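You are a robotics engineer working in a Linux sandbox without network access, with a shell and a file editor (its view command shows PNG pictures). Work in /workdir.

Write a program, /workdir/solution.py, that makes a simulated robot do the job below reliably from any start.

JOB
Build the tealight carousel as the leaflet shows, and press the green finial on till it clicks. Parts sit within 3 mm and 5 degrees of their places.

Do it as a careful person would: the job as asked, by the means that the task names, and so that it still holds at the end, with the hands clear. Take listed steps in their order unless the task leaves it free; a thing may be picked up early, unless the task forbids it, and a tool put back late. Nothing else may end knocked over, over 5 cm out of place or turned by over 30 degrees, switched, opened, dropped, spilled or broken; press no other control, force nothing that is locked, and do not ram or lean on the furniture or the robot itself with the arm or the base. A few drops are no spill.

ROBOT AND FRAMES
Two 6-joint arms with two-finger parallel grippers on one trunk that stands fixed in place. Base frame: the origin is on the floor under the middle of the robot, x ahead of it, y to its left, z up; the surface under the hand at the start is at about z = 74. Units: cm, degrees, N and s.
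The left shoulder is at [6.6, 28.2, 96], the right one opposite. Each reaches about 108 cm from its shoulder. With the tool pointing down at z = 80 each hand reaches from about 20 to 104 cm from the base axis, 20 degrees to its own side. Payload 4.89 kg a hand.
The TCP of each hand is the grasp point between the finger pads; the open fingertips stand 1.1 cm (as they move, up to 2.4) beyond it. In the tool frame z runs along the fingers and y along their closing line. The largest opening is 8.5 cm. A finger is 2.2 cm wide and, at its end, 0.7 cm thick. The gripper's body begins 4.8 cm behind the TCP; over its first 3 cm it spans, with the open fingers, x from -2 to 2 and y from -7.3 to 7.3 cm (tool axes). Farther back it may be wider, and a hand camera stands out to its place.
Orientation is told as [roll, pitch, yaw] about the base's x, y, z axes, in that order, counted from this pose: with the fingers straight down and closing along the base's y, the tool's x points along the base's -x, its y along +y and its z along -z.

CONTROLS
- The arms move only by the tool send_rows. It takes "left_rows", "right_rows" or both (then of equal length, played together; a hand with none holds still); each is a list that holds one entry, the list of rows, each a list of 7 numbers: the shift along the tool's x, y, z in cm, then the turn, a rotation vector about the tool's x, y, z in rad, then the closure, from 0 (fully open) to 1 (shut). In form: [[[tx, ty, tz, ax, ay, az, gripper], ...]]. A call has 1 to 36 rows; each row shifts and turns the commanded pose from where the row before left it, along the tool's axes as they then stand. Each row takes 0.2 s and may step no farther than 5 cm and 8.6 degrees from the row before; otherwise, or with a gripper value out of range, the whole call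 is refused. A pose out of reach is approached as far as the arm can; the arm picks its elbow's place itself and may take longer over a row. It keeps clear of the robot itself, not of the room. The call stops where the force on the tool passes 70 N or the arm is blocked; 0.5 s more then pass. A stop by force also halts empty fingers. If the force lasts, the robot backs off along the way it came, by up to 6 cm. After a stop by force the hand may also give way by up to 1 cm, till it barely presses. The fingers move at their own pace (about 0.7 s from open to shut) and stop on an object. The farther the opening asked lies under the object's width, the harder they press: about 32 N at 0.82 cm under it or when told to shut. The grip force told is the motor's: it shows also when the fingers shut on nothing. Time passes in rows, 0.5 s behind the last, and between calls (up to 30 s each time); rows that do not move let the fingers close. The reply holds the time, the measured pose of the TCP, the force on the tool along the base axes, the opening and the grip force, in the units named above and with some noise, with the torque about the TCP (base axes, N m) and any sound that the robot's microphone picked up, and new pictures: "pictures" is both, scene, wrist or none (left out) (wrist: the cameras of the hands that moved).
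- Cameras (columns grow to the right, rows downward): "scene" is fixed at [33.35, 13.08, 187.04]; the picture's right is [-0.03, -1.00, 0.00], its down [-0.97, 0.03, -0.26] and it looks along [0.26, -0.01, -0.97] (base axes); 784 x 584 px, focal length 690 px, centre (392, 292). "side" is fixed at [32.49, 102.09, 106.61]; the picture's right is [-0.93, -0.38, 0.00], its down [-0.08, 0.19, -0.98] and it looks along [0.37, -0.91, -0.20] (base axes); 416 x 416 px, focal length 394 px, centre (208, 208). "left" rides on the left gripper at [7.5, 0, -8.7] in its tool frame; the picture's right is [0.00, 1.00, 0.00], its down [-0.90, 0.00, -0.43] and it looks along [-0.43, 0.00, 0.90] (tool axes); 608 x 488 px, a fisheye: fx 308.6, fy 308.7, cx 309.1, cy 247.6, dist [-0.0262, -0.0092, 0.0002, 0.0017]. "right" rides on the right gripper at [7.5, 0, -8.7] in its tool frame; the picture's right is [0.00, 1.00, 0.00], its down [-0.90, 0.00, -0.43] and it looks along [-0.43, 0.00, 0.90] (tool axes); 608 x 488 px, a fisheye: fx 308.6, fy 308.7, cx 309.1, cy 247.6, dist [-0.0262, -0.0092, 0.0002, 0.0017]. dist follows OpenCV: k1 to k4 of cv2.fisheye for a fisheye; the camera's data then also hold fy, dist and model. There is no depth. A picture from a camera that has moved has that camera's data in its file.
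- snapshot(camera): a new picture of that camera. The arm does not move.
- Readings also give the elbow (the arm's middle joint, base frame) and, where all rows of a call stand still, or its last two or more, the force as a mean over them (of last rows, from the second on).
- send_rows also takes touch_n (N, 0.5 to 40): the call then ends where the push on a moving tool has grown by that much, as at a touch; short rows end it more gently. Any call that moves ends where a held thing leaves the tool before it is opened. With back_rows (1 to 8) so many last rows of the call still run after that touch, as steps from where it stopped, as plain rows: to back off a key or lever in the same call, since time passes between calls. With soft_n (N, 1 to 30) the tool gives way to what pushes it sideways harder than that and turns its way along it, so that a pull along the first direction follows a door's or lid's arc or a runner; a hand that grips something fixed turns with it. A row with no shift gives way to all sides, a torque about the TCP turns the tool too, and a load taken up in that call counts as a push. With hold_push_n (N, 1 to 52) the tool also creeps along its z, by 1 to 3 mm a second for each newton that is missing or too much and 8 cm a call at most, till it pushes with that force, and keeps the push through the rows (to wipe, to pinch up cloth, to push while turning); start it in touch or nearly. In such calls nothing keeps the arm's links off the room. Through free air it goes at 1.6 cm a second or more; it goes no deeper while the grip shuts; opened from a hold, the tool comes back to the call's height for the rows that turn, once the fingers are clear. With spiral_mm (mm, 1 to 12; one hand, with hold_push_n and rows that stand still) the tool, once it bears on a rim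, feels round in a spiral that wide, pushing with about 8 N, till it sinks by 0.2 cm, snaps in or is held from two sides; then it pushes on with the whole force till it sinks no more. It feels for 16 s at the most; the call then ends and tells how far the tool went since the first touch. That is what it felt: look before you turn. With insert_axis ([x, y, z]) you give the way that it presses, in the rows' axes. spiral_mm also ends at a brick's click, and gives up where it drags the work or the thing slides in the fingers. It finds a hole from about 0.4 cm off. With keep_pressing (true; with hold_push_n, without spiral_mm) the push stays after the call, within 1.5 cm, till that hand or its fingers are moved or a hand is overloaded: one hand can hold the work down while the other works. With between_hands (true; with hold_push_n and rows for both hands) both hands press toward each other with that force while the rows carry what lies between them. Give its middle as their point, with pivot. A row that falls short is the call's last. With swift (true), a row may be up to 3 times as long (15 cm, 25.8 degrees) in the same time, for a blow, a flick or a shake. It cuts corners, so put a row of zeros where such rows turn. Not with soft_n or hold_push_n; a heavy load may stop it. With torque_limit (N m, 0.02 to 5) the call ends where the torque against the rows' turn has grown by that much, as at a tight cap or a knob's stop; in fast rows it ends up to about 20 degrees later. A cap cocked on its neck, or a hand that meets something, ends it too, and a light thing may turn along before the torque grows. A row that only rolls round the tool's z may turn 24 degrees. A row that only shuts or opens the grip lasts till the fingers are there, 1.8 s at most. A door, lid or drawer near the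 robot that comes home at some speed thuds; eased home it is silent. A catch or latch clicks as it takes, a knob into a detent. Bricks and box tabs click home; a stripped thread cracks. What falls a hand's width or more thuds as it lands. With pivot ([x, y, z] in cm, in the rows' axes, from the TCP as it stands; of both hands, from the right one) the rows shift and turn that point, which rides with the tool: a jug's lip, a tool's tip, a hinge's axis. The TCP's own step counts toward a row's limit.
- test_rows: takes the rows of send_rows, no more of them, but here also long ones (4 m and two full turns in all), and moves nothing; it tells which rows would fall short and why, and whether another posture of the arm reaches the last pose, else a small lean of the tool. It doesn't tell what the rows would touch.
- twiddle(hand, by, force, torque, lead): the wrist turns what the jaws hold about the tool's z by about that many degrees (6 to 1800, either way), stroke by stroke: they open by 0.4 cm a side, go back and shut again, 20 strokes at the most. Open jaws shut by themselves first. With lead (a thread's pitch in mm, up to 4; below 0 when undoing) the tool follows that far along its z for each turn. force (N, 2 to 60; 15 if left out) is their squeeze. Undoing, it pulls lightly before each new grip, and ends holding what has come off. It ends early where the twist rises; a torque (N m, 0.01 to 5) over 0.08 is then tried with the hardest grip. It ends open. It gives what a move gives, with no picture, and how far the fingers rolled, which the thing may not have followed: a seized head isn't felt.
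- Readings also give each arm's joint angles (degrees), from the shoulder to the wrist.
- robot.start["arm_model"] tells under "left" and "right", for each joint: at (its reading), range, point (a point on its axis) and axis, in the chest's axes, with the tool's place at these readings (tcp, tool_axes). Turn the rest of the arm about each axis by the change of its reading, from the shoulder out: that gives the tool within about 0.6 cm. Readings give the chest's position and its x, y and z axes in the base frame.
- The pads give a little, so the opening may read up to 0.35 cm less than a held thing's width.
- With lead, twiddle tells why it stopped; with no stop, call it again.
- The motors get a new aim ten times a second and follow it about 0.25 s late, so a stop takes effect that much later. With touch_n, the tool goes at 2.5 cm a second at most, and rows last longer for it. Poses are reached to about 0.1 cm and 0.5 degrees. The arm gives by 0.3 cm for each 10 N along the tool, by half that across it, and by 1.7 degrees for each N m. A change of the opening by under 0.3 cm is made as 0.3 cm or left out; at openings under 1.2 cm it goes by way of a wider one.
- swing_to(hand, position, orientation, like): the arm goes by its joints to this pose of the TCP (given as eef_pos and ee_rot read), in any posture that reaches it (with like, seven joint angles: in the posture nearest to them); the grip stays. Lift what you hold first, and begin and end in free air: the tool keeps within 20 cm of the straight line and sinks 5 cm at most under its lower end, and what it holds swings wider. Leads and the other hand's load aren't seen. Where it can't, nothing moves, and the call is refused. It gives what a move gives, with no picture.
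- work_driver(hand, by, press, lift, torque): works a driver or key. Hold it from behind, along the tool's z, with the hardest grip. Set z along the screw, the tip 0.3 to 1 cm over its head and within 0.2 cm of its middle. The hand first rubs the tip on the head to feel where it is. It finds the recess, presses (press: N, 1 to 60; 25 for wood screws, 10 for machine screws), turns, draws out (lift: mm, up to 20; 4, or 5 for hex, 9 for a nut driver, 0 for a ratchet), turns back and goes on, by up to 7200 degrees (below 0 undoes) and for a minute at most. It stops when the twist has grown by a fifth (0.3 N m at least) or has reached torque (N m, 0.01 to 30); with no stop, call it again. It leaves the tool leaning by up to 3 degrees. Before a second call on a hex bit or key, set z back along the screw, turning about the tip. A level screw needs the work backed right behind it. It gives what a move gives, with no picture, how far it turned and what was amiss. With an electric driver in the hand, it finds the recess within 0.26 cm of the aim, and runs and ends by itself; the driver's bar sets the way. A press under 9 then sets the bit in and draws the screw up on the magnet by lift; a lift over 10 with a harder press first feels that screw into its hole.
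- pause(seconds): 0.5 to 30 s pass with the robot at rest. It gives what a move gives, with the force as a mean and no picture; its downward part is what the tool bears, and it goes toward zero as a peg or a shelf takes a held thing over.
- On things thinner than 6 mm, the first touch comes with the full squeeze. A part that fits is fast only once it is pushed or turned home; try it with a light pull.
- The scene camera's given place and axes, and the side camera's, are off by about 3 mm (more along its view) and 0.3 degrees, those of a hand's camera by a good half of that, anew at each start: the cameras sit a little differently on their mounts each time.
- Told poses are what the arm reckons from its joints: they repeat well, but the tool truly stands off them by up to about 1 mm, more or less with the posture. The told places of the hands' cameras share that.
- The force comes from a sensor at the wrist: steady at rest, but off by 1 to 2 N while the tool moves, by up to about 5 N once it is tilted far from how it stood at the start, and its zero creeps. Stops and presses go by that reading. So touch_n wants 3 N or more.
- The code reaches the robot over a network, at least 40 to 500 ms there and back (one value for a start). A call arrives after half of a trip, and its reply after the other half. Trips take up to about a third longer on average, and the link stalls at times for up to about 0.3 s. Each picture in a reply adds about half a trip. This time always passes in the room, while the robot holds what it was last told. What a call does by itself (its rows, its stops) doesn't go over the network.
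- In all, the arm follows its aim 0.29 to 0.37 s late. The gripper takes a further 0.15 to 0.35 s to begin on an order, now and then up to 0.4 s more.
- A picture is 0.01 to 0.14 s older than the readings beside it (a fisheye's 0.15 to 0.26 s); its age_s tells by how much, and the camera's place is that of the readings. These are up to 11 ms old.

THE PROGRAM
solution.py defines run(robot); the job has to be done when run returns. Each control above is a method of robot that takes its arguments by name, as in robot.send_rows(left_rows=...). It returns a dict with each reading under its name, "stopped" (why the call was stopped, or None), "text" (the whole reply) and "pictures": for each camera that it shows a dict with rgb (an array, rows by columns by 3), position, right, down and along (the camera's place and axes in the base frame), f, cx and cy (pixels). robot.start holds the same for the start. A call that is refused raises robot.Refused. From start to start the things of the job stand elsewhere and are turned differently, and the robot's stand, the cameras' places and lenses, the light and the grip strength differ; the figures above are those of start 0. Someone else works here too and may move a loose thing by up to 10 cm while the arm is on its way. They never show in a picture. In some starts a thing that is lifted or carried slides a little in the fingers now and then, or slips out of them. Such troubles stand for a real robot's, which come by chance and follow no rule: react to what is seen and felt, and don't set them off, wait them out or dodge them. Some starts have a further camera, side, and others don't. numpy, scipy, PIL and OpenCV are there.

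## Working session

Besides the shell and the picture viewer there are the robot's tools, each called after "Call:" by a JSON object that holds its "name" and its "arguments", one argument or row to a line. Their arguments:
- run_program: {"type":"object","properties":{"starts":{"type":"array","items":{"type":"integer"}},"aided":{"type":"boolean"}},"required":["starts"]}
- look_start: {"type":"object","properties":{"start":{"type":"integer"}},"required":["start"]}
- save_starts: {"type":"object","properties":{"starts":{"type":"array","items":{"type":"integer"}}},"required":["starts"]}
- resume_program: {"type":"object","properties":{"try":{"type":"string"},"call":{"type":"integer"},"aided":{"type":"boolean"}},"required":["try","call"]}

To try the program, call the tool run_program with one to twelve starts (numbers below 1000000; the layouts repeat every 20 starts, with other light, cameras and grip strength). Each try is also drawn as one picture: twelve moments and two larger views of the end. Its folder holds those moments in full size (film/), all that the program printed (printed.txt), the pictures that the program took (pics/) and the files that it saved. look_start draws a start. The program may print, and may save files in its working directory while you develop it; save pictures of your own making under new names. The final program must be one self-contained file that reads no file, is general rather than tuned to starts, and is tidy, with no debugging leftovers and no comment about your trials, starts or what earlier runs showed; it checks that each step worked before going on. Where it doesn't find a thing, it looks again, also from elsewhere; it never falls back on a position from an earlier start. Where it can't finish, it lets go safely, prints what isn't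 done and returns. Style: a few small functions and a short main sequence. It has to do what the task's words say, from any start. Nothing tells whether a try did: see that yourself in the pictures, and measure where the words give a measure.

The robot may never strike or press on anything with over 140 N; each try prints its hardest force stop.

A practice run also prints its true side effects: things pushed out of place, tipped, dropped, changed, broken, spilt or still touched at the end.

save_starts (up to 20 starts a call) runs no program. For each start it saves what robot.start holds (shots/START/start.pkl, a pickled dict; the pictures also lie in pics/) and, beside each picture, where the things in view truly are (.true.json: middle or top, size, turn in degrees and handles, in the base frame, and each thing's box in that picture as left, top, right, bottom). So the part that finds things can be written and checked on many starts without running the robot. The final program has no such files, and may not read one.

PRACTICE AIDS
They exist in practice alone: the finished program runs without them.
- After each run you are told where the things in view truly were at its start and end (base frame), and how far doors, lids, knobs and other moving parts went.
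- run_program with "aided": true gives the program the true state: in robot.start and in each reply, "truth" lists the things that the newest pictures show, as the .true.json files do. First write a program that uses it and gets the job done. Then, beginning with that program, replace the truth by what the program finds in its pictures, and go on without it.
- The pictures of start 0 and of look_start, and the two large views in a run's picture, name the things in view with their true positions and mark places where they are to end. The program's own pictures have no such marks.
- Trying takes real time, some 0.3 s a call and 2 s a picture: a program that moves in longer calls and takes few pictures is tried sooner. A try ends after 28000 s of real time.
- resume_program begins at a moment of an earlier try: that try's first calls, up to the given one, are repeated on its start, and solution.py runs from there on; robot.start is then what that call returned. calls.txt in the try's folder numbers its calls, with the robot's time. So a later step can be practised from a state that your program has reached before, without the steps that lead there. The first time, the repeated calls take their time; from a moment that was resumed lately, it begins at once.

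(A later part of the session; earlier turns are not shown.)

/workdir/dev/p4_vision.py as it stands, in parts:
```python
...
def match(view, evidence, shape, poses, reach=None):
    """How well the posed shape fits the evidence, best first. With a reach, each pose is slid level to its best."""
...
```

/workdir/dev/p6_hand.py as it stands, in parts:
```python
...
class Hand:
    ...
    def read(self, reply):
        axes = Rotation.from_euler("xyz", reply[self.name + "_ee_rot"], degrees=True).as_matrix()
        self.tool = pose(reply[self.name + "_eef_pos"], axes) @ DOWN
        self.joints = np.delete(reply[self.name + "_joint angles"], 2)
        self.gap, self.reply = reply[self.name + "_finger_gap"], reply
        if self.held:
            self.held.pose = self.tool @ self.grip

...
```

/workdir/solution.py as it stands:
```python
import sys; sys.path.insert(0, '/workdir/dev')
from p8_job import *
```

```bash
cd /workdir; cat dev/p7_plan.py
```

```text
from p6_hand import *


# ---------------------------------------------------------------- planning

Plan = namedtuple("Plan", "cost hand grip pose")
NO_PLAN = Plan(np.inf, None, None, None)
WIDER, RELEASE, HOVER = 1.4, 0.7, 4.5
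SETTING_DOWN = 7.0
CHANCE = np.random.default_rng(0)


def obstacles(things, *figures):
    """A search tree of points on the things and figures, and on the far right of the table, where others work."""
    clouds = [apply(thing.pose, thing.kind.shape.surface(np.clip(thing.kind.shape.radius / 25, 0.25, 1))) for thing in things]
    clouds += [apply(T, shape.surface(1.5 if shape in BALLS.values() else 0.6)) for shape, T in figures]
    return search_tree(np.vstack(clouds + [CLUTTER.surface(1.2)]))


def search_tree(points):
    return cKDTree(points, leafsize=64, compact_nodes=False, balanced_tree=False)


@functools.cache
def gripper_points(gap):
    """Points on the gripper, each with the room that it is to be left."""
    clouds = [shape.surface(pitch) for shape, pitch in zip(gripper(gap), (0.45, 1.3, 1.3))]
    return np.vstack(clouds), np.repeat((0.15, 0.8, 0.9), [len(points) for points in clouds])


def clearance(tree, tools, gap, side=None, cargo=np.zeros((0, 3)), floor=TABLE):
    """For each tool pose: the spare room round the gripper, its cargo and, if a side is given, that arm."""
    points, margins = gripper_points(round(max(gap, 0), 1))
    groups = [(apply(tools, np.vstack([points, cargo])), np.r_[margins, np.zeros(len(cargo))])]
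    if side:
        groups.append((arm_at(side, np.nan_to_num(joints_for(side, tools)))[1], BALL_RADII + 0.5))
    room = np.full(len(tools), 3.0)
    for points, margins in groups:
        distance = tree.query(points, distance_upper_bound=3 + margins.max())[0]
        distance = np.minimum(distance, np.minimum(points[..., 2] - floor, WALL - points[..., 0]))
        room = np.minimum(room, (distance - margins).min(1))
    return room


def crowding(room):
    """The cost of so little spare room."""
    return np.inf if room < 0 else 3 * max(0, 0.8 - room) ** 2 + 0.1 * (3 - room)


def backed(tool, *distances):
    return np.array([tool @ shift(z=-distance) for distance in distances])


def raised(tool, *heights):
    return np.array([shift(z=height) @ tool for height in heights])


def strain(hand, ways):
    """For each way (a few tool poses): a cost for the wrist's travel and the arm's stretch; inf if out of reach."""
    joints = joints_for(hand.side, ways).reshape(len(ways), -1, 6)
    travel = np.abs(joints[:, 0] - hand.joints) @ (0.006, 0, 0, 0.002, 0.002, 0.003)
    near_limits = np.maximum(0, np.maximum(LIMITS[:, 0] + 22 - joints, joints - LIMITS[:, 1] + 22)).sum(2).max(1)
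    reachable = np.isfinite(joints).all((1, 2)) & (np.ptp(joints[..., 5], axis=1) < 90)
    return np.where(reachable, travel + near_limits / 15 + hand.whim * CHANCE.random(len(ways)), np.inf)


def cheapest(costs, complete, patience):
    """The best plan: complete(index) makes the plan of one option, which costs at least costs[index].

    Once there is a plan, the search ends after so many options in a row that are no better.
    """
    best, idle = NO_PLAN, 0
    for index in np.argsort(costs):
        if costs[index] + 0.2 >= best.cost or idle > patience:
            break
        plan = complete(index)
        best, idle = (plan, 0) if plan.cost < best.cost else (best, idle + (best.cost < np.inf))
    return best


def plan_placing(cell, tree, hand, kind, grip, chosen=None):
    """The seat at which this hand best puts in a part that it holds by this grip, or the one chosen before."""
    seats, depth = cell.seats(kind), STEPS[kind].depth
    ways = np.array([raised(seat @ grip.tool, 0, depth / 2, depth + 1, depth + 5) for seat in seats])
    costs = strain(hand, ways)
    if chosen is not None:
        costs += 2 * np.abs(seats - chosen).sum((1, 2)).clip(0, 2)

    def complete(index):
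        room = clearance(tree, ways[index], grip.width + RELEASE, hand.side)
        return Plan(costs[index] + (crowding(room[2]) if room.min() > -0.1 else np.inf), hand, grip, seats[index])

    return cheapest(costs, complete, 6)


def plan_meeting(cell, tree, giver, first, second):
    """Where the part is best held for two grips at once: low over the table, and away from the carousel."""
    left, right = (first, second)[::giver.side]
    up, across = -unit(left.tool[:3, 2] + right.tool[:3, 2]), unit(right.tool[:3, 2] - left.tool[:3, 2])
    level = inv(pose((first.tool[:3, 3] + second.tool[:3, 3]) / 2, np.c_[np.cross(across, up), across, up]))
    options = np.array(list(itertools.product((42, 50, 58), (-20, -10, 0, 10, 20), (83, 88, 96, 104), (0, -25))))
    poses = np.array([pose(option[:3]) @ turn(Y, option[3]) @ level for option in options])
    costs = (options[:, 2] - 83) / 12 + np.abs(options[:, 3]) / 80
    costs += np.maximum(0, 24 - norm(options[:, :2] - cell.find(BASE).middle[:2])) / 10
    sides = [(hand, grip, poses[:, None] @ backed(grip.tool, 0, HOVER)) for hand, grip in ((giver, first), (cell.other(giver), second))]
    costs += sum(strain(hand, ways) for hand, _, ways in sides) / 2

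    def complete(index):
        room = min(clearance(tree, ways[index], grip.width + WIDER, hand.side).min() for hand, grip, ways in sides)
        return Plan(costs[index] + crowding(room - 2), cell.other(giver), second, poses[index])

    return cheapest(costs, complete, 6)


def plan_handover(cell, tree, giver, kind, first, placing):
    """The grip by which the other hand best takes a part over to put it in, and the part's pose for that."""
    seconds = [(number, grip._replace(tool=spin @ grip.tool)) for number, grip in enumerate(kind.grips) if grip.final
               for spin in kind.spins[::2]]
    apart = np.array([angle(first.tool[:3, 2], grip.tool[:3, 2]) for _, grip in seconds])
    costs = np.where(np.abs(apart - 92) < 45, [grip.cost for _, grip in seconds] + ((apart - 85) / 50) ** 2, np.inf)
    holding = search_tree(np.vstack([apply(tool, gripper_points(round(first.width + extra, 1))[0]) for extra, tool in
                                     zip((0, RELEASE, RELEASE), backed(first.tool, 0, 0, 2))]))

    def complete(index):
        number, second = seconds[index]
        cost = costs[index] + placing(cell.other(giver), number)
        if cost < np.inf:
            cost += crowding(clearance(holding, backed(second.tool, 0, 1.5, 4), second.width + WIDER, floor=-np.inf).min())
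        meeting = plan_meeting(cell, tree, giver, first, second) if cost < np.inf else NO_PLAN
        return meeting._replace(cost=cost + meeting.cost / 4)

    return cheapest(costs, complete, 3)


def placing_costs(cell, tree, kind):
    """What it costs a hand to put a part in by each of its kind's grips, worked out when first asked for."""
    return functools.cache(lambda hand, number: plan_placing(cell, tree, hand, kind, kind.grips[number]).cost)


def plan_pick(cell, part):
    """The hand and the grip to pick a part up with, so that it can be put in, if need be by the other hand."""
    kind, tree = part.kind, obstacles(cell.without(part))
    level = turn(Z, np.degrees(np.arctan2(part.pose[2, 1], part.pose[2, 0])) * kind.turned * (abs(part.pose[2, 2]) < 0.97))
    options = [(hand, number, grip._replace(tool=level @ spin @ grip.tool)) for number, grip in enumerate(kind.grips)
               for spin in kind.spins for hand in cell.hands if (part.pose @ level @ spin @ grip.tool)[2, 2] < -0.45]
    tools = part.pose @ np.array([grip.tool for _, _, grip in options])
    ways = np.concatenate([tools[:, None] @ backed(np.eye(4), 0, 1, 2.5, HOVER), (shift(z=4) @ tools)[:, None]], 1)
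    costs = (angle(tools[:, :3, 2], -Z) / 45) ** 2 + [grip.cost + 2.5 * (not grip.final) for _, _, grip in options]
    costs += np.where([hand is cell.hands[0] for hand, _, _ in options], *[strain(hand, ways) for hand in cell.hands])
    placing = placing_costs(cell, tree, kind)

    @functools.cache
    def onward(hand, number):
        grip = kind.grips[number]
        if grip.final and placing(hand, number) < np.inf:
            return placing(hand, number)
        return 2.5 * grip.final + min(plan_handover(cell, tree, hand, kind, grip, placing).cost, SETTING_DOWN)

    def complete(index):
        hand, number, grip = options[index]
        cost = crowding(clearance(tree, ways[index, :1], grip.width).min())
        cost += crowding(clearance(tree, ways[index], grip.width + WIDER, hand.side).min()) if cost < np.inf else 0
        return Plan(costs[index] + cost + (onward(hand, number) if cost < np.inf else 0), hand, grip, part.pose)

    return cheapest(costs + 0.5, complete, 60 if kind.turned else 12)


def plan_setting_down(cell, tree, hand, grip):
    """A free spot within easy reach, and a way for the held part to rest there."""
    kind = hand.held.kind
    rests = [rest for rest in kind.rests if apply(rest, kind.shape.corners)[:, 2].min() < 0.1]
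    rests = np.array([rest @ spin for rest in rests[::3] for spin in kind.spins if (rest @ spin @ grip.tool)[2, 2] < -0.45]
                     + [rest @ spin for rest in rests if abs(rest[2, 2]) > 0.99 for spin in kind.spins])
    spots = np.array(list(itertools.product(range(40, 66, 4), range(-28, 33, 4), [TABLE])))
    roomy = np.minimum(tree.query(spots + Z)[0], 13) - np.abs(spots[:, 1]) / 20
    poses = np.concatenate([pose(spot) @ rests for spot in spots[np.argsort(-roomy)[:3]]])
    ways = np.array([raised(T @ grip.tool, 0.1, 2, 5) for T in poses])
    costs = strain(hand, ways) + (angle(ways[:, 0, :3, 2], -Z) / 45) ** 2 + np.repeat((0, 0.2, 0.4), len(rests))
    costs += 5 * (poses[:, 2, 2] < -0.5)

    def complete(index):
        room = clearance(tree, ways[index], grip.width + RELEASE, hand.side).min()
        return Plan(costs[index] + crowding(room + 0.1), hand, grip, poses[index])

    return cheapest(costs, complete, 6)


def plan_view(cell, point, distance, earlier=()):
    """An empty hand and a tool pose whose camera shows the point, from another side than the earlier views."""
    tree, hands = obstacles(cell.things), [hand for hand in cell.hands if not hand.held]
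    options = [(hand, pose(point) @ turn(Y, -tilt) @ turn(Z, yaw) @ DOWN @ shift(z=-distance - extra))
               for hand in hands for tilt in (0, 20, 40) for yaw in range(0, 360, 30) for extra in (0, 6)]
    tools = np.array([tool for _, tool in options])
    sights = (tools @ CAMERA)[:, :3, 3] - point
    costs = np.concatenate([strain(hand, tools[:len(tools) // len(hands), None]) for hand in hands])
    costs += (angle(sights, Z) / 50) ** 2 + (angle(tools[:, :3, 2], -Z) / 50) ** 2 + (norm(sights) - distance) / 15
    for view in earlier:
        costs += 3 * np.maximum(0, 1 - angle(sights, view.eye - point) / 45) + [hand is not view.hand for hand, _ in options]

    def complete(index):
        hand, tool = options[index]
        return Plan(costs[index] + crowding(clearance(tree, tool[None], OPEN, hand.side)[0] - 1.5), hand, None, tool)

    return cheapest(costs, complete, 12)


def rows_along(side, waypoints):
    """Tool poses a row apart on the way through these joint angles, slower near both ends."""
    fine = np.vstack([np.linspace(a, b, 60) for a, b in zip(waypoints, waypoints[1:])])
    tools = arm_at(side, fine)[0]
    turns = Rotation.from_matrix(tools[:-1, :3, :3].swapaxes(1, 2) @ tools[1:, :3, :3]).magnitude()
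    progress = np.r_[0, np.cumsum(np.maximum(norm(np.diff(tools[:, :3, 3], axis=0)) / 3.5, np.degrees(turns) / 6.5))]
    speeds = np.minimum(1, 0.4 * np.minimum(np.arange(1, int(progress[-1]) + 4), np.arange(int(progress[-1]) + 3, 0, -1)))
    marks = np.r_[0, np.cumsum(speeds)] * progress[-1] / speeds.sum()
    return arm_at(side, np.stack([np.interp(marks, progress, column) for column in fine.T], 1))[0]


def detours(hand, goal):
    """Joint angles from the tool to the goal: straight on, then over ever higher ways, then by way of anywhere."""
    start, end = hand.joints, joints_for(hand.side, goal)[0]
    yield start, end
    for rise, back in itertools.product((0, 5, 10, 16, 24, 34), (0, 10)):
        vias, top = [], max(hand.tool[2, 3], goal[2, 3]) + rise
        for joints, tool in ((start, hand.tool), (end, goal)):
            behind = joints_for(hand.side, tool @ shift(z=-back))[0]
            behind = behind if np.abs(behind - joints).max() < 60 else joints
            lever = norm(tool[:2, 3] - arm_frame(hand.side, 0.0)[0][:2]) - WRIST
            lift = np.degrees(max(0, top - arm_at(hand.side, behind)[0][0, 2, 3]) / max(lever, 25))
            vias.append([behind, behind - lift * np.array([0, 1, 0, 1, 0, 0])])
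        yield start, *vias[0], *vias[1][::-1], end
    for offset in CHANCE.normal(0, 18, (40, 6)):
        yield start, np.clip((start + end) / 2 + offset, *(LIMITS + (5, -5)).T), end


def plan_route(cell, hand, goal):
    """Tool poses to the goal that keep clear of everything; near the ends the room may be as tight as there."""
    if np.isnan(joints_for(hand.side, goal)).any():
        raise Trouble(f"the {hand.name} hand does not reach its goal")
    tree = obstacles(cell.without(hand.held), *cell.other(hand).figures())
    cargo = apply(hand.grip, hand.held.kind.shape.surface(0.6)) if hand.held else np.zeros((0, 3))
    for waypoints in detours(hand, goal):
        tools = rows_along(hand.side, waypoints)
        room = clearance(tree, tools, max(hand.gap, hand.opening), hand.side, cargo)
        needed = np.min([room[end] + 0.15 * norm(tools[:, :3, 3] - tools[end, :3, 3]) for end in (0, -1)], 0)
        if np.all(room > np.minimum(needed, 2.5) - 0.2):
            return [*(hand.tool @ inv(tools[0]) @ tools[1:2]), *tools[2:-1], goal]
    raise Trouble(f"the {hand.name} hand has no free way")
```

```bash
cd /workdir; cat dev/p8_job.py
```

```text
from p7_plan import *
from dbg import log


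# ---------------------------------------------------------------- moving and looking

def travel(cell, hand, goal):
    way = untwist(inv(hand.tool) @ goal)
    if norm(way[:3]) < 1.5 and norm(way[3:]) < 0.1:
        hand.move(goal, 1.0)
    elif not hand.follow(plan_route(cell, hand, goal)):
        raise Trouble(f"the {hand.name} hand was stopped: {hand.reply['stopped']}")


def park(cell, *hands):
    for hand in hands:
        if not hand.held and norm(hand.tool[:3, 3] - hand.home[:3, 3]) > 2:
            travel(cell, hand, hand.home)


def look_at(cell, point, distance=11.0, earlier=()):
    plan = plan_view(cell, point, distance, earlier)
    if not plan.hand:
        raise Trouble("no hand gets a view")
    park(cell, cell.other(plan.hand))
    plan.hand.opening = OPEN
    travel(cell, plan.hand, plan.pose)
    return cell.look(plan.hand)


def locate(cell, thing, distance=11.0):
    """Finds a thing from close by, looking from two sides if it does not simply rest on the table."""
    kind, others = thing.kind, [other for other in cell.things if not other.stands_on(thing)]
    views = [look_at(cell, thing.middle, distance)]
    fit = identify(views, kind, resting_poses(kind, thing.middle), 3, FLAT, others)
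    log("locate", views[0], fit, kind)
    if fit.score < (0.62 if kind is MAST else 0.75) and kind in STEPS:
        views.append(look_at(cell, thing.middle, distance, views))
        point = likeliest_point(views, kind, others, thing.middle)
        poses = [*resting_poses(kind, point), *tumbled_poses(kind, point)] if point[2] < TABLE + 12 else tumbled_poses(kind, point)
        fit = identify(views, kind, poses, kind.shape.radius, FREE, others, 10)
        log("tumbled", views[-1], fit, kind)
    if fit.score < 0.55:
        return False
    cell.relocate(thing, turned_like(kind, fit.pose, thing.pose))
    for other in cell.loose():
        if other.kind is not LEAFLET and 0 < norm(other.middle - thing.middle) < other.kind.shape.radius + 11:
            fit = judge(views, other.kind, other.pose, pose(other.middle), (0.5, 0.5, 0.04, 0.5, 0.5, 3),
                        cell.without(other), (10, 7, 4, 3, 2))
            if fit.score > 0.65:
                cell.relocate(other, fit.pose)
    return True


def turned_like(kind, T, before):
    """Of the poses that look like T, the one nearest to the pose before."""
    if kind not in SYMMETRY or min(T[2, 2], before[2, 2]) < 0.9:
        return T
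    return T @ turn(Z, heading(before) - heading(T) - wrap(heading(before) - heading(T), SYMMETRY[kind]))


def survey(cell):
    """Checks the loose things in the fixed camera's picture, and searches it for those that have moved."""
    def moved():
        return [thing for thing in cell.loose() if not still_there(view, thing, cell.without(thing))]

    view = cell.overview()
    if len(cell.things) == sum(STOCK.values()) and not moved():
        return
    park(cell, *cell.hands)
    view, base = cell.overview(), cell.find(BASE)
    gone = moved()
    log("moved", None, [(thing.kind.name, thing.middle.round(1)) for thing in gone])
    cell.things = cell.without(*gone)
    for kind, count in STOCK.items():
        earlier = [thing for thing in gone if thing.kind is kind]
        others = [thing for thing in cell.things if not any(thing.stands_on(old) for old in earlier)]
        found = search(view, kind, count - sum(thing.kind is kind for thing in cell.things), others)
        cell.things += found + earlier[len(found):]
        if kind is BASE and earlier and found:
            cell.things[-1] = base
            cell.relocate(base, turned_like(BASE, found[0].pose, base.pose))
    log("survey", view, cell.things)
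    if not cell.find(BASE):
        raise Trouble("the base is not in sight")
    if base in (None, *gone):
        seen = cell.find(BASE).middle
        if locate(cell, cell.find(BASE), 14) and not base:
            cell.scene_error = pose(cell.find(BASE).middle - seen)
            for thing in cell.without(cell.find(BASE)):
                thing.pose = cell.scene_error @ thing.pose


def sightings(cell, kind):
    """Where loose parts of a kind seem to be: in the fixed camera's pictures, then in a hand's, all over the table."""
    for _ in range(3):
        survey(cell)
        loose = [thing for thing in cell.loose() if thing.kind is kind]
        yield from sorted(loose, key=lambda thing: 50 * thing.tries + norm(thing.middle - cell.find(BASE).middle))[:1]
    spots = box(range(34, 95, 18), range(-40, 60, 22), [TABLE])
    for spot in spots[np.argsort(norm(spots - cell.find(BASE).middle))]:
        for part in search(look_at(cell, spot, 16), kind, 1, cell.things):
            cell.things.append(part)
            yield part


def seek(cell, kind):
    for part in sightings(cell, kind):
        if locate(cell, part):
            return part
        cell.things.remove(part)
    raise Trouble(f"no loose {kind.name} is in sight")


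def measure(cell, view, thing, doubt):
    """Refines the pose of a thing that is where it is thought to be, give or take a little, unless it is hidden."""
    kind, others = thing.kind, cell.without(thing)
    if len(view.outline(kind.shape, thing.pose, others)[0]) < 40:
        return
    fit = judge([view], kind, thing.pose, pose(thing.pose[:3, 3]), doubt, others)
    if fit.score < 0.72:
        poses = [thing.pose @ turn(Z, yaw) for yaw in ((0, -10, 10, -20, 20) if kind in SYMMETRY else [0])]
        for guess in match(view, view.evidence(kind, others), kind.marks, poses, 1.5):
            other = judge([view], kind, guess.pose, pose(guess.pose[:3, 3]), doubt, others)
            fit = other if other.score > fit.score + 0.05 else fit
    log("measure", view, fit, thing.kind, thing.pose)
    if fit.score < 0.55:
        raise Trouble(f"the {kind.name} is not where it was")
    cell.relocate(thing, fit.pose)


def measure_held(cell, views, hand):
    """Finds how the part sits in the fingers: it may have slid along the pads or turned between them."""
    part, others = hand.held, cell.without(hand.held)
    frame = hand.tool @ shift(z=fingertip(hand.width) - 1.07)
    fit = judge(views, part.kind, part.pose, frame, (0.15, 0.03, 0.15, 0.4, 3, 0.4), others, (8, 6, 4, 3, 2, 2))
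    if fit.score < 0.72:
        slides = [frame @ shift(x, 0, z) @ turn(Y, tilt) @ inv(frame) @ part.pose
                  for x in np.arange(-1.2, 1.3, 0.3) for z in np.arange(-0.9, 1.9, 0.3) for tilt in range(-48, 49, 8)]
        for guess in match(views[-1], views[-1].evidence(part.kind, others), part.kind.marks, slides)[:8]:
            other = judge(views, part.kind, guess.pose, frame, (0.3, 0.03, 0.3, 0.4, 6, 0.4), others)
            fit = other if other.score > fit.score + 0.05 else fit
    log("held", views[-1], fit, part.kind, part.pose, hand.tool)
    if fit.score < 0.45:
        raise Trouble(f"the {part.kind.name} does not show in the fingers")
    hand.hold(part, fit.pose, hand.width)


# ---------------------------------------------------------------- handling

def pick(cell, part):
    part.tries += 1
    _, hand, grip, _ = plan = plan_pick(cell, part)
    if not hand:
        raise Trouble(f"the {part.kind.name} cannot be reached")
    log("pick", None, plan)
    park(cell, cell.other(hand))
    hand.opening = min(grip.width + WIDER, OPEN)
    travel(cell, hand, part.pose @ grip.tool @ shift(z=-HOVER))
    measure(cell, cell.look(hand), part, (0.5, 0.5, 0.03, 0.3, 0.3, 3))
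    take(hand, part, grip)
    hand.move(shift(z=4) @ hand.tool, 0.6)
    return hand


def take(hand, part, grip):
    """Closes in on a part from just behind its grip, feeling the way, and shuts the fingers on it."""
    goal = part.pose @ grip.tool
    hand.move(goal @ shift(z=-HOVER + 1), 1.0)
    if not (hand.line(goal, 0.4, touch_n=5) or norm(hand.tool[:3, 3] - goal[:3, 3]) < 0.3) or not hand.squeeze(part.kind, grip.width):
        log("missed", None, hand)
        hand.set_opening(grip.width + WIDER)
        hand.line(hand.tool @ shift(z=-HOVER), 1.0)
        raise Trouble(f"the {hand.name} hand did not get hold of the {part.kind.name}")
    log("taken", None, hand, goal)
    hand.hold(part, hand.tool @ inv(grip.tool), grip.width)


def let_go(hand, retreat):
    hand.held = None
    hand.set_opening(max(hand.width + RELEASE, 1.4))
    hand.move(retreat, 0.8)


def hand_over(cell, giver, plan):
    part, taker = giver.held, plan.hand
    park(cell, taker)
    travel(cell, giver, plan.pose @ inv(giver.grip))
    view = cell.look(giver)
    measure_held(cell, [view], giver)
    taker.opening = min(plan.grip.width + WIDER, OPEN)
    travel(cell, taker, part.pose @ plan.grip.tool @ shift(z=-HOVER))
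    measure_held(cell, [view, cell.look(taker)], giver)
    take(taker, part, plan.grip)
    let_go(giver, giver.tool @ shift(z=-HOVER))
    park(cell, giver)


def set_down(cell, hand):
    park(cell, cell.other(hand))
    plan = plan_setting_down(cell, obstacles(cell.without(hand.held)), hand, hand.actual_grip())
    if not plan.hand:
        raise Trouble(f"there is no room to set the {hand.held.kind.name} down")
    goal = plan.pose @ inv(hand.grip)
    travel(cell, hand, shift(z=3) @ goal)
    hand.line(shift(z=0.05) @ goal, 0.25, touch_n=4)
    log("down", None, hand)
    let_go(hand, shift(z=HOVER) @ hand.tool)


def line_up(cell, hand):
    """Brings the held part over its seat and returns the seat.

    It measures both of them twice: from a little aside, where the part hides nothing, and from just above.
    """
    part, step = hand.held, STEPS[hand.held.kind]
    host, seat = cell.find(step.host), None
    for height, aside in ((3.5, 4.5), (1.2, 0), (None, None)):
        tree = obstacles(cell.without(part))
        seat = plan_placing(cell, tree, hand, part.kind, hand.actual_grip(), seat).pose
        if seat is None:
            raise Trouble(f"the {part.kind.name} sits badly in the fingers")
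        if height:
            over = seat @ shift(z=step.depth + height) @ inv(hand.grip)
            tools = np.array([pose(-share * aside * unit(over[:3, 0] * (1, 1, 0))) @ over for share in (1, 0.6, 0.3)])
            free = (clearance(tree, tools, hand.width, hand.side) > 0.5) & (strain(hand, tools[:, None]) < np.inf)
            travel(cell, hand, [*tools[free], over][0])
            view = cell.look(hand)
            measure_held(cell, [view], hand)
            measure(cell, view, cell.find(BASE), (0.3, 0.3, 0.03, 0.05, 0.05, 3))
            if host.kind is not BASE:
                measure(cell, view, host, (0.1, 0.1, 0.03, 0.3, 0.3, 8))
    return seat


def put_in(cell, hand):
    """Lowers the held part into its seat and lets go, unless it stops short."""
    part, step = hand.held, STEPS[hand.held.kind]
    park(cell, cell.other(hand))
    seat = line_up(cell, hand)

    def tool_at(height):
        return seat @ shift(z=height) @ inv(hand.grip)

    hand.move(tool_at(step.depth + 0.8), 0.2)
    hand.move(tool_at(step.depth + 0.35), 0.1)
    if hand.line(tool_at(max(step.depth - 0.5, 0)), 0.08, touch_n=4):
        hand.line(tool_at(-0.5), 0.2, touch_n=4)
    log("in", None, hand, inv(seat) @ part.pose)
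    if part.kind is FINIAL:
        hand.follow([hand.tool] * 15, hold_push_n=45)
        log("press", None, hand, inv(seat) @ part.pose, hand.reply["text"])
    if (inv(seat) @ part.pose)[2, 3] > max(0.3, step.depth / 3):
        return hand.move(tool_at(step.depth + 2), 0.5)
    let_go(hand, shift(z=HOVER) @ hand.tool)
    part.pose = seat
    measure(cell, cell.look(hand), part, (0.1, 0.1, 0.1, 1, 1, 3))
    log("seated", None, inv(seat) @ part.pose)
    if not cell.settle(part):
        raise Trouble(f"the {part.kind.name} does not sit right")


def install(cell, kind):
    """One go at one part: it is picked up, passed on or laid out anew as need be, and put in."""
    count = len(cell.built(kind))
    log("install", None, kind.name, count)
    for _ in range(6):
        hand = next((hand for hand in cell.hands if hand.held), None)
        if not hand:
            part = seek(cell, kind)
            if cell.settle(part):
                return
            hand = pick(cell, part)
        tree, grip = obstacles(cell.without(hand.held)), hand.actual_grip()
        if grip.final and plan_placing(cell, tree, hand, kind, grip).hand:
            put_in(cell, hand)
            if len(cell.built(kind)) > count:
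                return
            continue
        plan = plan_handover(cell, tree, hand, kind, grip, placing_costs(cell, tree, kind))
        log("handover", None, plan)
        if plan.cost < SETTING_DOWN + 1:
            hand_over(cell, hand, plan)
        else:
            set_down(cell, hand)
    raise Trouble(f"no good grip on the {kind.name}")


def build(cell):
    survey(cell)
    for hand in cell.hands:
        if hand.held:
            set_down(cell, hand)
    for kind in STEPS:
        while len(cell.built(kind)) < STOCK[kind]:
            install(cell, kind)
            for hand in cell.hands:
                hand.whim = 0
    park(cell, *cell.hands)


def run(robot):
    cell = Cell(robot)
    for _ in range(20):
        try:
            return build(cell)
        except (Trouble, robot.Refused) as trouble:
            print(trouble)
            log("TROUBLE", None, trouble, *cell.hands)
            for hand in cell.hands:
                hand.whim += 0.4
            if cell.hands[0].whim > 2:  # DEBUG
                return  # DEBUG
```

```bash
cd /workdir; cat dev/dbg.py dev/ld.py dev/ov.py dev/tb.py dev/tv.py dev/t6.py dev/tp.py
```

```text
"""debug log: compact lines into log.txt, overlay crops into ov/, views into views/"""
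from p7_plan import *
import os, pickle, time
np.set_printoptions(precision=2,suppress=True,linewidth=200)
N=[0]; T0=time.process_time()
def six(T): v=untwist(T); v[3:]=np.degrees(v[3:]); return ' '.join(f'{x:.2f}' for x in v[:3])+' | '+' '.join(f'{x:.1f}' for x in v[3:])
def where(T): return f'({T[0,3]:.2f} {T[1,3]:.2f} {T[2,3]:.2f}) yaw {heading(T):.1f} tilt {angle(T[:3,2],Z):.1f}'
def crop(view,shape,T,label):
    c=view.project(apply(T,shape.middle)); half=int(np.clip(1.5*shape.radius*view.scale(apply(T,shape.middle)),50,240)); k=400/(2*half)
    im=cv2.warpAffine(view.lens['rgb'],np.c_[k*np.eye(2),200-k*c],(400,400),flags=cv2.INTER_CUBIC)
    for p in view.outline(shape,T,[])[1]: cv2.circle(im,tuple(int(x) for x in np.round((p-c)*k+200)),1,(0,0,255),-1)
    cv2.putText(im,label,(3,14),0,.5,(255,0,0),1); return im
def log(tag,view,*a):
    N[0]+=1; n=N[0]; os.makedirs('ov',exist_ok=True); t=f'{n} {tag}'
    for x in a:
        if isinstance(x,Hand): t+=f" {x.name} t={x.reply['clock']} gap {x.gap} f {x.reply[x.name+'_finger_force']} F {x.reply[x.name+'_force']}"+(f" STOP {x.reply['stopped'][11:].replace('the force on the tool changed by as much','touch')[:26]}" if x.reply['stopped'] else '')+(f' at {x.tool[:3,3].round(0)}' if tag=='TROUBLE' else '')+''.join(' SOUND '+l for l in x.reply['text'].split('\n') if 'sound' in l.lower() or 'click' in l.lower())
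    if tag=='survey':
        im=cv2.resize(view.lens['rgb'],None,fx=2,fy=2)
        for th in a[0]:
            for p in view.outline(th.kind.shape,th.pose,[])[1]: cv2.circle(im,(int(2*p[0]+1),int(2*p[1]+1)),0,(0,0,255),-1)
        cv2.imwrite(f'ov/{n:03d}.png',im[...,::-1]); t+=' '+str({k.name[:3]:sum(th.kind is k for th in a[0]) for k in STOCK if sum(th.kind is k for th in a[0])!=STOCK[k]})
    elif a and isinstance(a[0],Fit):
        fit,kind=a[:2]; t+=f' {kind.name} {fit.score:.2f} '
        if tag=='held': t+='d '+six(inv(a[3]@shift(z=1.3))@fit.pose@inv(a[2])@a[3]@shift(z=1.3))
        elif tag!='neighbour' or fit.score>.65: t+=where(fit.pose)+(f' d {apply(fit.pose,kind.shape.middle)-apply(a[2],kind.shape.middle)}' if len(a)>2 else '')
        if view: cv2.imwrite(f'ov/{n:03d}.png',crop(view,kind.shape,fit.pose,t[:45])[...,::-1])
    elif a and isinstance(a[0],Plan):
        p=a[0]; t+=f' {p.cost:.1f}'+(f' {p.hand.name} w {p.grip.width} final {p.grip.final} tilt {angle((p.pose@p.grip.tool)[:3,2],-Z):.0f} in-part {angle(p.grip.tool[:3,2],-Z):.0f} at {p.pose[:3,3].round(0)}' if p.hand else '')
    elif tag in ('taken','rim'): t+=' err '+six(inv(a[1])@a[0].tool)
    else: t+=' '+' '.join(six(x) if isinstance(x,np.ndarray) and x.shape==(4,4) else '' if isinstance(x,Hand) else str(x) for x in a)
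    if tag=='install':
        import sys; cell=sys._getframe(1).f_locals.get('cell'); t+=f' t={max(h.reply["clock"] for h in cell.hands)}'
        pickle.dump(dict(err=cell.scene_error,hands=[(h.camera,h.calibrations,h.opening,h.grip,h.width,h.held and cell.things.index(h.held)) for h in cell.hands],
            things=[(th.kind.name,th.pose,th.host and cell.things.index(th.host)) for th in cell.things]),open(f'ov/{n:03d}.state','wb'))
    if view is not None:
        import sys; cell=sys._getframe(1).f_locals.get('cell')
        pickle.dump(dict(lens={k:v for k,v in view.lens.items()},camera=view.camera,hand=view.hand and view.hand.name,
            hands=[(h.name,h.tool,h.gap,h.joints,h.grip,h.width,h.held and cell.things.index(h.held)) for h in cell.hands],
            things=[(th.kind.name,th.pose,th.host and cell.things.index(th.host)) for th in cell.things]),open(f'ov/{n:03d}.pkl','wb'))
    with open('log.txt','a') as f: f.write(t+'\n')
"""load a logged view with its cell"""
from p7_plan import *
import pickle, glob
np.set_printoptions(precision=2,suppress=True,linewidth=200)
K={k.name:k for k in STOCK}
def load(run,s,n):
    d=pickle.load(open(f'/workdir/runs/{run:03d}_start{s}'+f'/ov/{n:03d}.pkl','rb'))
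    cell=Cell.__new__(Cell); cell.scene_error=np.eye(4)
    cell.things=[Thing(K[k],T) for k,T,_ in d['things']]
    for t,(_,_,h) in zip(cell.things,d['things']): t.host=None if h is None else cell.things[h]
    cell.hands=[]
    for name,tool,gap,joints,grip,width,held in d['hands']:
        h=Hand.__new__(Hand); h.name,h.side,h.tool,h.gap,h.joints,h.grip,h.width=name,SIDES[name],tool,gap,joints,grip,width
        h.held=None if held is None else cell.things[held]; h.opening=gap; h.whim=0; h.home=shift(33,58*h.side,106)@DOWN; cell.hands.append(h)
    hand=next((h for h in cell.hands if h.name==d['hand']),None)
    screens=hand.figures()[:2]+cell.other(hand).figures() if hand else sum((h.figures() for h in cell.hands),[])
    return cell,View(d['lens'],d['camera'],screens,hand),hand
import sys,cv2,numpy as np,glob
from vw import grid
ims=[]
for a in sys.argv[1:]:
    if '_' in a: r,s=a.split('_'); run=f'/workdir/runs/{int(r):03d}_start{s}'
    else: ims.append(cv2.imread(f'{run}/ov/{int(a):03d}.png'))
ims=[i for i in ims if i is not None]
cv2.imwrite('/workdir/v/ov.png',grid(ims,min(4,len(ims))))
"""benchmark of the in-hand fit: perturb the prior by a slide"""
from ld import *
from dbg import six, crop
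import sys,time,vw
def cases(kinds):
    for r,s in ((9,0),(9,1),(9,2),(9,3),(9,4),(9,5)):
        L=open(f'../runs/{r:03d}_start{s}/log.txt').read().split('\n')
        for i,l in enumerate(L):
            w=l.split()
            if len(w)>3 and w[1]=='held' and w[2] in kinds and ' measure base' in L[i+1]: yield r,s,int(w[0])
if __name__=='__main__':
  from p8_job import find_grip
  rng=np.random.default_rng(1); ims=[]
  for r,s,n in list(cases(sys.argv[1].split(',')))[int(sys.argv[2])::int(sys.argv[3])]:
    c,v,h=load(r,s,n); part=h.held; fr=h.tool@shift(z=fingertip(h.width)-1.07); o=c.without(part); T0=part.pose
    t=time.time(); ref=find_grip([v],h,o); t=time.time()-t; line=f'{s} {n} {part.kind.name} {ref.score:.2f} {six(inv(fr)@ref.pose@inv(T0)@fr)} {t:.1f}s ::'
    tip=np.array([0,0,-2.]) if part.kind is VANE else np.zeros(3); bad=0
    for k in range(4):
        a=rng.uniform(0,7); d=rng.uniform(.3,.9); part.pose=fr@shift(d*np.cos(a),0,d*np.sin(a))@turn(Y,rng.uniform(-10,10))@inv(fr)@ref.pose
        f=find_grip([v],h,o); e=inv(ref.pose)@f.pose; ee=apply(e,tip)-tip; line+=f' {norm(ee[:2]):.2f}/{ee[2]:.1f}/{angle(e[:3,2],Z):.0f}'
    print(line.replace('0.','.'),flush=True)
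from p5_find import *
import pickle, json, sys, time, vw
from base import rpy
np.set_printoptions(precision=2,suppress=True,linewidth=200)
BALLS={r:Shape([lathe((.4*r,-.92*r),(.92*r,-.4*r),(.92*r,.4*r),(.4*r,.92*r),sides=10)]) for r in set(BALL_RADII)}
def cam(p): return pose(p['position'],Rotation.from_matrix(np.c_[p['right'],p['down'],p['along']]).as_matrix())
def screens(d):
    out=[]
    for h,s in SIDES.items():
        T=pose(d[h+'_eef_pos'],rpy(*d[h+'_ee_rot'])); out+=[(sh,T) for sh in gripper(8.5)]
        out+=[(BALLS[r],pose(c)) for r,c in zip(BALL_RADII,arm_at(s,joints_for(s,T))[1][0])]
    return out
def overlay(v,things,k=2):
    im=cv2.resize(v.lens['rgb'],None,fx=k,fy=k,interpolation=cv2.INTER_CUBIC)
    for t in things:
        for p in v.outline(t.kind.shape,t.pose,[])[1]: cv2.circle(im,(int((p[0]+.5)*k),int((p[1]+.5)*k)),0,(0,0,255),-1)
    return im
ORDER=[(BASE,1),(LEAFLET,1),(BLOCK,1),(HOLDER,1),(MAST,1),(HUB,1),(FINIAL,1),(TEALIGHT,4),(VANE,6),(SPINDLE,1)]
if __name__=='__main__':
  for s in map(int,sys.argv[1:]):
    d=pickle.load(open(f'../shots/{s}/start.pkl','rb')); p=d['pictures']['scene']; v=View(p,cam(p),screens(d))
    tr=json.load(open(f'../shots/{s}/pics/000_scene.true.json'))['things']
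    things=[]; t0=time.time(); line=f'{s}:'
    for kind,n in ORDER:
        f=search(v,kind,n,things); things+=f
        c=[np.array(t['centre']) for t in tr if t['name'].split()[-1]==kind.name and t['name']!='mast holder']
        e=[round(float(min(norm(t.middle-x) for t in f)),1) if f else None for x in c]
        line+=f' {kind.name[:4]}{[float(x) for x in search.log]}'+(f'e{e}' if any(x is None or x>1.2 for x in e) else '')
    print(line.replace('0.','.').replace(', ',' '),round(time.time()-t0,1))
    vw.save(f's{s}.png',overlay(v,things))
from p6_hand import *
from tv import cam, screens
import pickle, json
class Fake:
    def __init__(s,d): s.start=d
WALL_EDGES=[(0,TABLE),(-5.7,90.8),(-5.4,92.8)]
ROOM=Shape([box((0,30),(-90,90),(TABLE,91)),box((-5.6,30),(-90,90),(90.8,92.8))])
def wall_distance(views):
    places,merit=np.arange(95,112,0.25),0
    for view,(x,z) in itertools.product(views,WALL_EDGES):
        points=box([x],range(-40,10,2),[z]); contrast=[]
        for place in places:
            seen=points[view.shown(ROOM,shift(place),points,())]+place*X
            before,behind=(view.image[tuple(view.pixels(seen+step*(X+Z)))].sum(1) for step in (-0.25,0.25))
            contrast.append(abs(np.median(before-behind)) if len(seen)>5 else 0)
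        merit=merit+np.sqrt(np.convolve(contrast,np.hanning(7),'same'))
    return places,merit
for s in range(20):
    d=pickle.load(open(f'../shots/{s}/start.pkl','rb')); cell=Cell(Fake(d)); p=d['pictures']['scene']
    vs=[View(p,cam(p),screens(d))]+[h.view(d['pictures'][h.name],cell.other(h).figures()) for h in cell.hands]
    out=[]
    for v in ([vs[0]],vs[1:],vs):
        pl,m=wall_distance(v); i=m.argmax(); out.append(f'{pl[i]:.1f} {m[i]:.0f}/{m[np.abs(pl-pl[i])>2].max():.0f}')
    print(s,out)
"""offline planner check on the scene-derived layouts"""
from p7_plan import *
from tv import cam, screens
import pickle, sys, time, os
np.set_printoptions(precision=1,suppress=True,linewidth=200)
class Fake:
    def __init__(s,d): s.start=d
def layout(s):
    d=pickle.load(open(f'../shots/{s}/start.pkl','rb')); cell=Cell(Fake(d))
    f=f'/tmp/lay{s}.pkl'
    if not os.path.exists(f):
        p=d['pictures']['scene']; v=View(p,cam(p),screens(d)); th=[]
        for k,n in STOCK.items(): th+=search(v,k,n,th)
        pickle.dump([(t.kind.name,t.pose) for t in th],open(f,'wb'))
    K={k.name:k for k in STOCK}
    cell.things=[Thing(K[n],T) for n,T in pickle.load(open(f,'rb'))]
    for h in cell.hands: h.tool=h.home; h.joints=joints_for(h.side,h.home)[0]
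    return cell
if __name__=='__main__':
  for s in map(int,sys.argv[1:]):
    cell=layout(s); line=f'{s}:'; t0=time.time()
    for kind in STEPS:
        if not cell.find(kind): cell.things.append(Thing(kind,shift(40,-5,74))); line+=' (fake)'
        line+=' '+kind.name[:3]
        for part in [t for t in cell.things if t.kind is kind]:
            p=plan_pick(cell,part); tree=obstacles(cell.without(part))
            if p.hand is None: line+=f' NONE{part.middle}'; seat=cell.seats(kind)[0]
            else:
                tilt=angle((part.pose@p.grip.tool)[:3,2],-Z)
                line+=f' {p.hand.name[0]}{p.cost:.0f}/{tilt:.0f}'+('' if p.grip.width==kind.grips[0].width or p.grip.width==.2 else 'p')
                q=plan_placing(cell,tree,p.hand,kind,p.grip) if p.grip.final else NO_PLAN
                if q.hand is None:
                    h=plan_handover(cell,tree,p.hand,kind,p.grip,placing_costs(cell,tree,kind)); line+="h" if h.cost<8 else "DOWN"; q=plan_placing(cell,tree,h.hand,kind,h.grip) if h.hand else Plan(0,None,kind.grips[0],cell.seats(kind)[0])
                seat=q.pose; t=angle((seat@q.grip.tool)[:3,2],-Z)
                if t>3: line+=f'>{t:.0f}'
            part.pose=seat; part.host=cell.find(STEPS[kind].host)
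    print(line,f'{time.time()-t0:.0f}s',[len(h.calibrations) for h in cell.hands],flush=True)
```

```bash
cd /workdir; cat > dev/build.py <<'EOF'
"""joins the pieces into one self-contained file; with 'dev' writes the importing stub instead"""
import re,sys,glob,ast
if 'dev' in sys.argv:
    open('/workdir/solution.py','w').write("import sys; sys.path.insert(0,'/workdir/dev')\nfrom p8_job import *\n"); sys.exit()
out=[]
for f in sorted(glob.glob('/workdir/dev/p[1-9]_*.py')):
    lines=[l for l in open(f).read().split('\n') if not re.match(r'from (p\d_\w+|dbg) import',l) and not re.match(r'\s*log\(',l) and '# DEBUG' not in l]
    out.append('\n'.join(lines).strip('\n'))
text='\n\n\n'.join(out)+'\n'
ast.parse(text); open('/workdir/dev/final.py','w').write(text)
if 'final' in sys.argv: open('/workdir/solution.py','w').write(text)
print(len(text.split('\n')),'lines; longest',max(map(len,text.split('\n'))))
EOF
python dev/build.py; ls runs; cat runs/009_start0/log.txt | cut -c1-150 | sed -n '1,12p;75,135p'; tail -12 runs/009_start0/log.txt | cut -c1-200 | head -8
```

```text
1393 lines; longest 136
002_start0
003_start0
004_start0
005_start0
006_start0
007_start0
008_start0
008_start1
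008_start2
009_start0
009_start1
009_start2
009_start3
009_start4
009_start5
1 moved []
2 survey {}
3 locate base 0.88 (63.77 7.79 74.09) yaw 5.7 tilt 0.3
4 install tealight 0 t=20.3
5 locate tealight 0.88 (47.62 10.18 74.03) yaw -0.9 tilt 0.3
6 pick 0.7 left w 3.8 final True tilt 0 in-part 0 at [48. 10. 74.]
7 measure tealight 0.86 (47.63 10.15 74.04) yaw 0.2 tilt 0.3 d [ 0.01 -0.03  0.01]
8 taken left t=33.9 gap 3.71 f 7.3 F [-0.2, -0.2, -0.1] err -0.02 -0.00 0.00 | 0.2 0.3 0.1
9 held tealight 0.96 d 0.01 -0.00 -0.00 | -0.1 -1.3 -0.0
10 measure base 0.91 (63.82 7.82 74.10) yaw 3.6 tilt 0.1 d [0.04 0.04 0.01]
11 held tealight 0.92 d 0.01 -0.00 -0.01 | -0.1 0.2 -0.0
12 measure base 0.89 (63.80 7.80 74.10) yaw 3.6 tilt 0.1 d [-0.01 -0.01  0.  ]
75 held spindle 0.94 d 0.14 -0.00 -0.26 | -0.2 -1.2 0.0
76 measure base 0.90 (63.82 7.82 74.14) yaw 3.6 tilt 0.1 d [ 0.02  0.01 -0.02]
77 measure mast 0.85 (63.83 7.90 75.93) yaw -10.1 tilt 0.5 d [-0.   -0.01  0.  ]
78 held spindle 0.93 d 0.02 -0.00 -0.02 | 0.1 0.0 -0.0
79 measure base 0.93 (63.77 7.78 74.15) yaw 3.7 tilt 0.1 d [-0.05 -0.04  0.  ]
80 measure mast 0.87 (63.79 7.91 75.94) yaw -6.7 tilt 0.6 d [0.01 0.04 0.01]
81 in left t=249.6 gap 1.8 f 27.3 F [-0.4, -0.3, 1.1] STOP row 9 (left hand): touch a  0.01 -0.01 0.18 | 0.0 -0.2 -0.2
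82 measure spindle 0.95 (63.73 7.78 85.74) yaw -26.7 tilt 0.2 d [-0.02 -0.01  0.09]
83 seated -0.01 -0.04 0.09 | -0.4 -0.1 -0.3
84 install hub 0 t=254.9
85 locate hub 0.92 (37.90 13.51 74.09) yaw 3.6 tilt 0.2
86 pick 0.5 left w 5.8 final True tilt 0 in-part 0 at [38. 14. 74.]
87 measure hub 0.97 (37.88 13.48 74.14) yaw 3.5 tilt 0.1 d [-0.02 -0.03  0.04]
88 taken left t=270.4 gap 5.8 f 31.0 F [-0.6, -0.2, 0.1] err -0.04 -0.00 -0.05 | -0.5 -0.3 0.1
89 held hub 0.96 d 0.05 -0.00 0.03 | 0.5 0.3 -0.1
90 measure base 0.93 (63.81 7.81 74.14) yaw 3.5 tilt 0.1 d [ 0.04  0.03 -0.  ]
91 measure spindle 0.86 (63.76 7.84 85.72) yaw -26.5 tilt 0.2 d [-0.01  0.03 -0.01]
92 held hub 0.96 d -0.00 -0.00 0.00 | 0.1 -0.0 0.0
93 measure base 0.90 (63.83 7.79 74.15) yaw 3.8 tilt 0.1 d [ 0.02 -0.02  0.01]
94 in left t=293.0 gap 5.8 f 30.9 F [-0.6, 0.2, 1.1] STOP row 20 (left hand): touch   0.01 -0.03 -0.03 | -0.2 -0.1 0.2
95 measure hub 0.97 (63.74 7.78 88.89) yaw 3.9 tilt 0.0 d [-0.02 -0.03 -0.04]
96 seated -0.03 -0.03 -0.04 | -0.1 0.2 0.1
97 install vane 0 t=297.7
98 locate vane 0.86 (51.41 -9.28 74.49) yaw 2.8 tilt 89.7
99 pick 4.9 right w 0.2 final False tilt 30 in-part 119 at [51. -9. 74.]
100 measure vane 0.92 (51.39 -9.41 74.47) yaw 2.6 tilt 89.9 d [-0.01 -0.14 -0.02]
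101 taken right t=322.2 gap 0.23 f 26.1 F [0.0, 0.5, 1.1] err -0.03 -0.10 -0.04 | -0.2 0.1 -0.0
102 TROUBLE left t=310.4 gap 8.53 f 0.1 F [0.2, -0.3, -0.1] at [ 33.  58. 106.] right t=324.2 gap 0.0 f 25.9 F [-0.5, -0.4, -1.0] STOP row 7 (right ha
103 install vane 0 t=324.2
104 locate vane 0.84 (79.12 -5.26 74.42) yaw -19.7 tilt 89.8
105 pick 5.2 right w 0.2 final False tilt 36 in-part 116 at [79. -5. 74.]
106 measure vane 0.89 (79.11 -5.26 74.40) yaw -19.8 tilt 90.3 d [-0.01 -0.01 -0.02]
107 TROUBLE left t=310.4 gap 8.53 f 0.1 F [0.2, -0.3, -0.1] at [ 33.  58. 106.] right t=336.3 gap 1.59 f 0.0 F [-0.4, -1.3, 1.6] STOP row 2 (right han
108 install vane 0 t=336.3
109 locate vane 0.80 (31.14 -1.12 74.44) yaw -13.8 tilt 90.1
110 pick 5.4 right w 0.2 final False tilt 30 in-part 119 at [31. -1. 74.]
111 measure vane 0.87 (31.15 -1.13 74.44) yaw -13.5 tilt 90.2 d [0.01 0.02 0.  ]
112 taken right t=354.6 gap 0.23 f 25.9 F [0.3, 0.3, 0.6] err -0.09 -0.01 -0.08 | 0.2 0.1 -0.3
113 handover 1.4 left w 0.78 final True tilt 58 in-part 10 at [38. 20. 85.]
114 held vane 0.92 d 0.06 -0.01 0.11 | 0.3 -0.2 0.0
115 held vane 0.79 d 0.00 -0.00 -0.16 | 0.0 -0.1 0.2
116 taken left t=371.3 gap 0.81 f 32.1 F [-0.9, -2.6, -3.1] err 0.01 0.01 -0.03 | -0.4 0.1 -0.1
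117 held vane 0.78 d -0.01 -0.03 -0.13 | -0.1 -1.1 -0.2
118 measure base 0.94 (63.77 7.85 74.17) yaw 3.6 tilt 0.2 d [-0.07  0.07 -0.03]
119 measure hub 0.98 (63.75 7.84 88.90) yaw 3.9 tilt 0.1 d [ 0.09  0.04 -0.01]
120 held vane 0.75 d 0.24 0.05 -0.48 | 0.0 -0.5 0.1
121 measure base 0.95 (63.72 7.87 74.15) yaw 3.7 tilt 0.2 d [-0.05  0.03 -0.02]
122 measure hub 0.96 (63.72 7.85 88.89) yaw 3.9 tilt 0.1 d [ 0.02 -0.02  0.01]
123 in left t=397.1 gap 0.81 f 31.7 F [-0.5, 0.1, 1.0] STOP row 4 (left hand): touch a  0.07 0.06 2.53 | -0.2 0.1 -0.2
124 held vane 0.73 d -0.05 -0.05 0.06 | -0.5 0.8 -0.3
125 measure base 0.91 (63.76 7.84 74.15) yaw 3.7 tilt 0.2 d [ 0.04 -0.04  0.  ]
126 measure hub 0.98 (63.76 7.84 88.90) yaw 4.1 tilt 0.0 d [0.   0.03 0.01]
127 TROUBLE left t=403.0 gap 0.81 f 31.6 F [-0.1, 0.4, -0.1] at [68.  1. 99.] right t=381.8 gap 1.39 f 0.1 F [-0.2, -0.3, -0.7] at [ 33. -58. 106.] th
128 down left t=411.8 gap 0.81 f 31.9 F [1.7, 0.0, -1.5] STOP row 10 (left hand): touch  
129 install vane 0 t=415.2
130 locate vane 0.93 (48.17 -16.37 74.48) yaw -114.5 tilt 89.8
131 pick 5.2 left w 0.2 final False tilt 30 in-part 119 at [ 48. -16.  74.]
132 measure vane 0.93 (48.24 -16.37 74.47) yaw -114.7 tilt 89.6 d [ 0.05  0.01 -0.01]
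133 taken left t=430.9 gap 0.23 f 26.4 F [-1.2, -0.5, -0.6] err -0.02 0.10 0.01 | -0.0 -0.3 -0.2
134 handover 2.1 right w 0.78 final True tilt 59 in-part 0 at [ 46. -20.  85.]
135 held vane 0.92 d -0.03 0.01 -0.01 | 0.5 1.2 -0.1
right_wrist_torque: [0.0, -0.05, -0.02]
right_finger_gap: 2.49
right_finger_force: 0.1
right_joint angles: [-55.2, -28.9, 0.0, 123.1, 94.4, 90.2, -55.3]
right_elbow: [-5.2, -24.69, 133.2]
left joints allow a turn about the tool's z of: [120.0, -220.0]
chest position: [-0.09, -0.01, 96.0]
chest axes: [[1.0, 0.0, 0.001], [0.0, 1.0, 0.0001], [-0.001, -0.0001, 1.0]]
```

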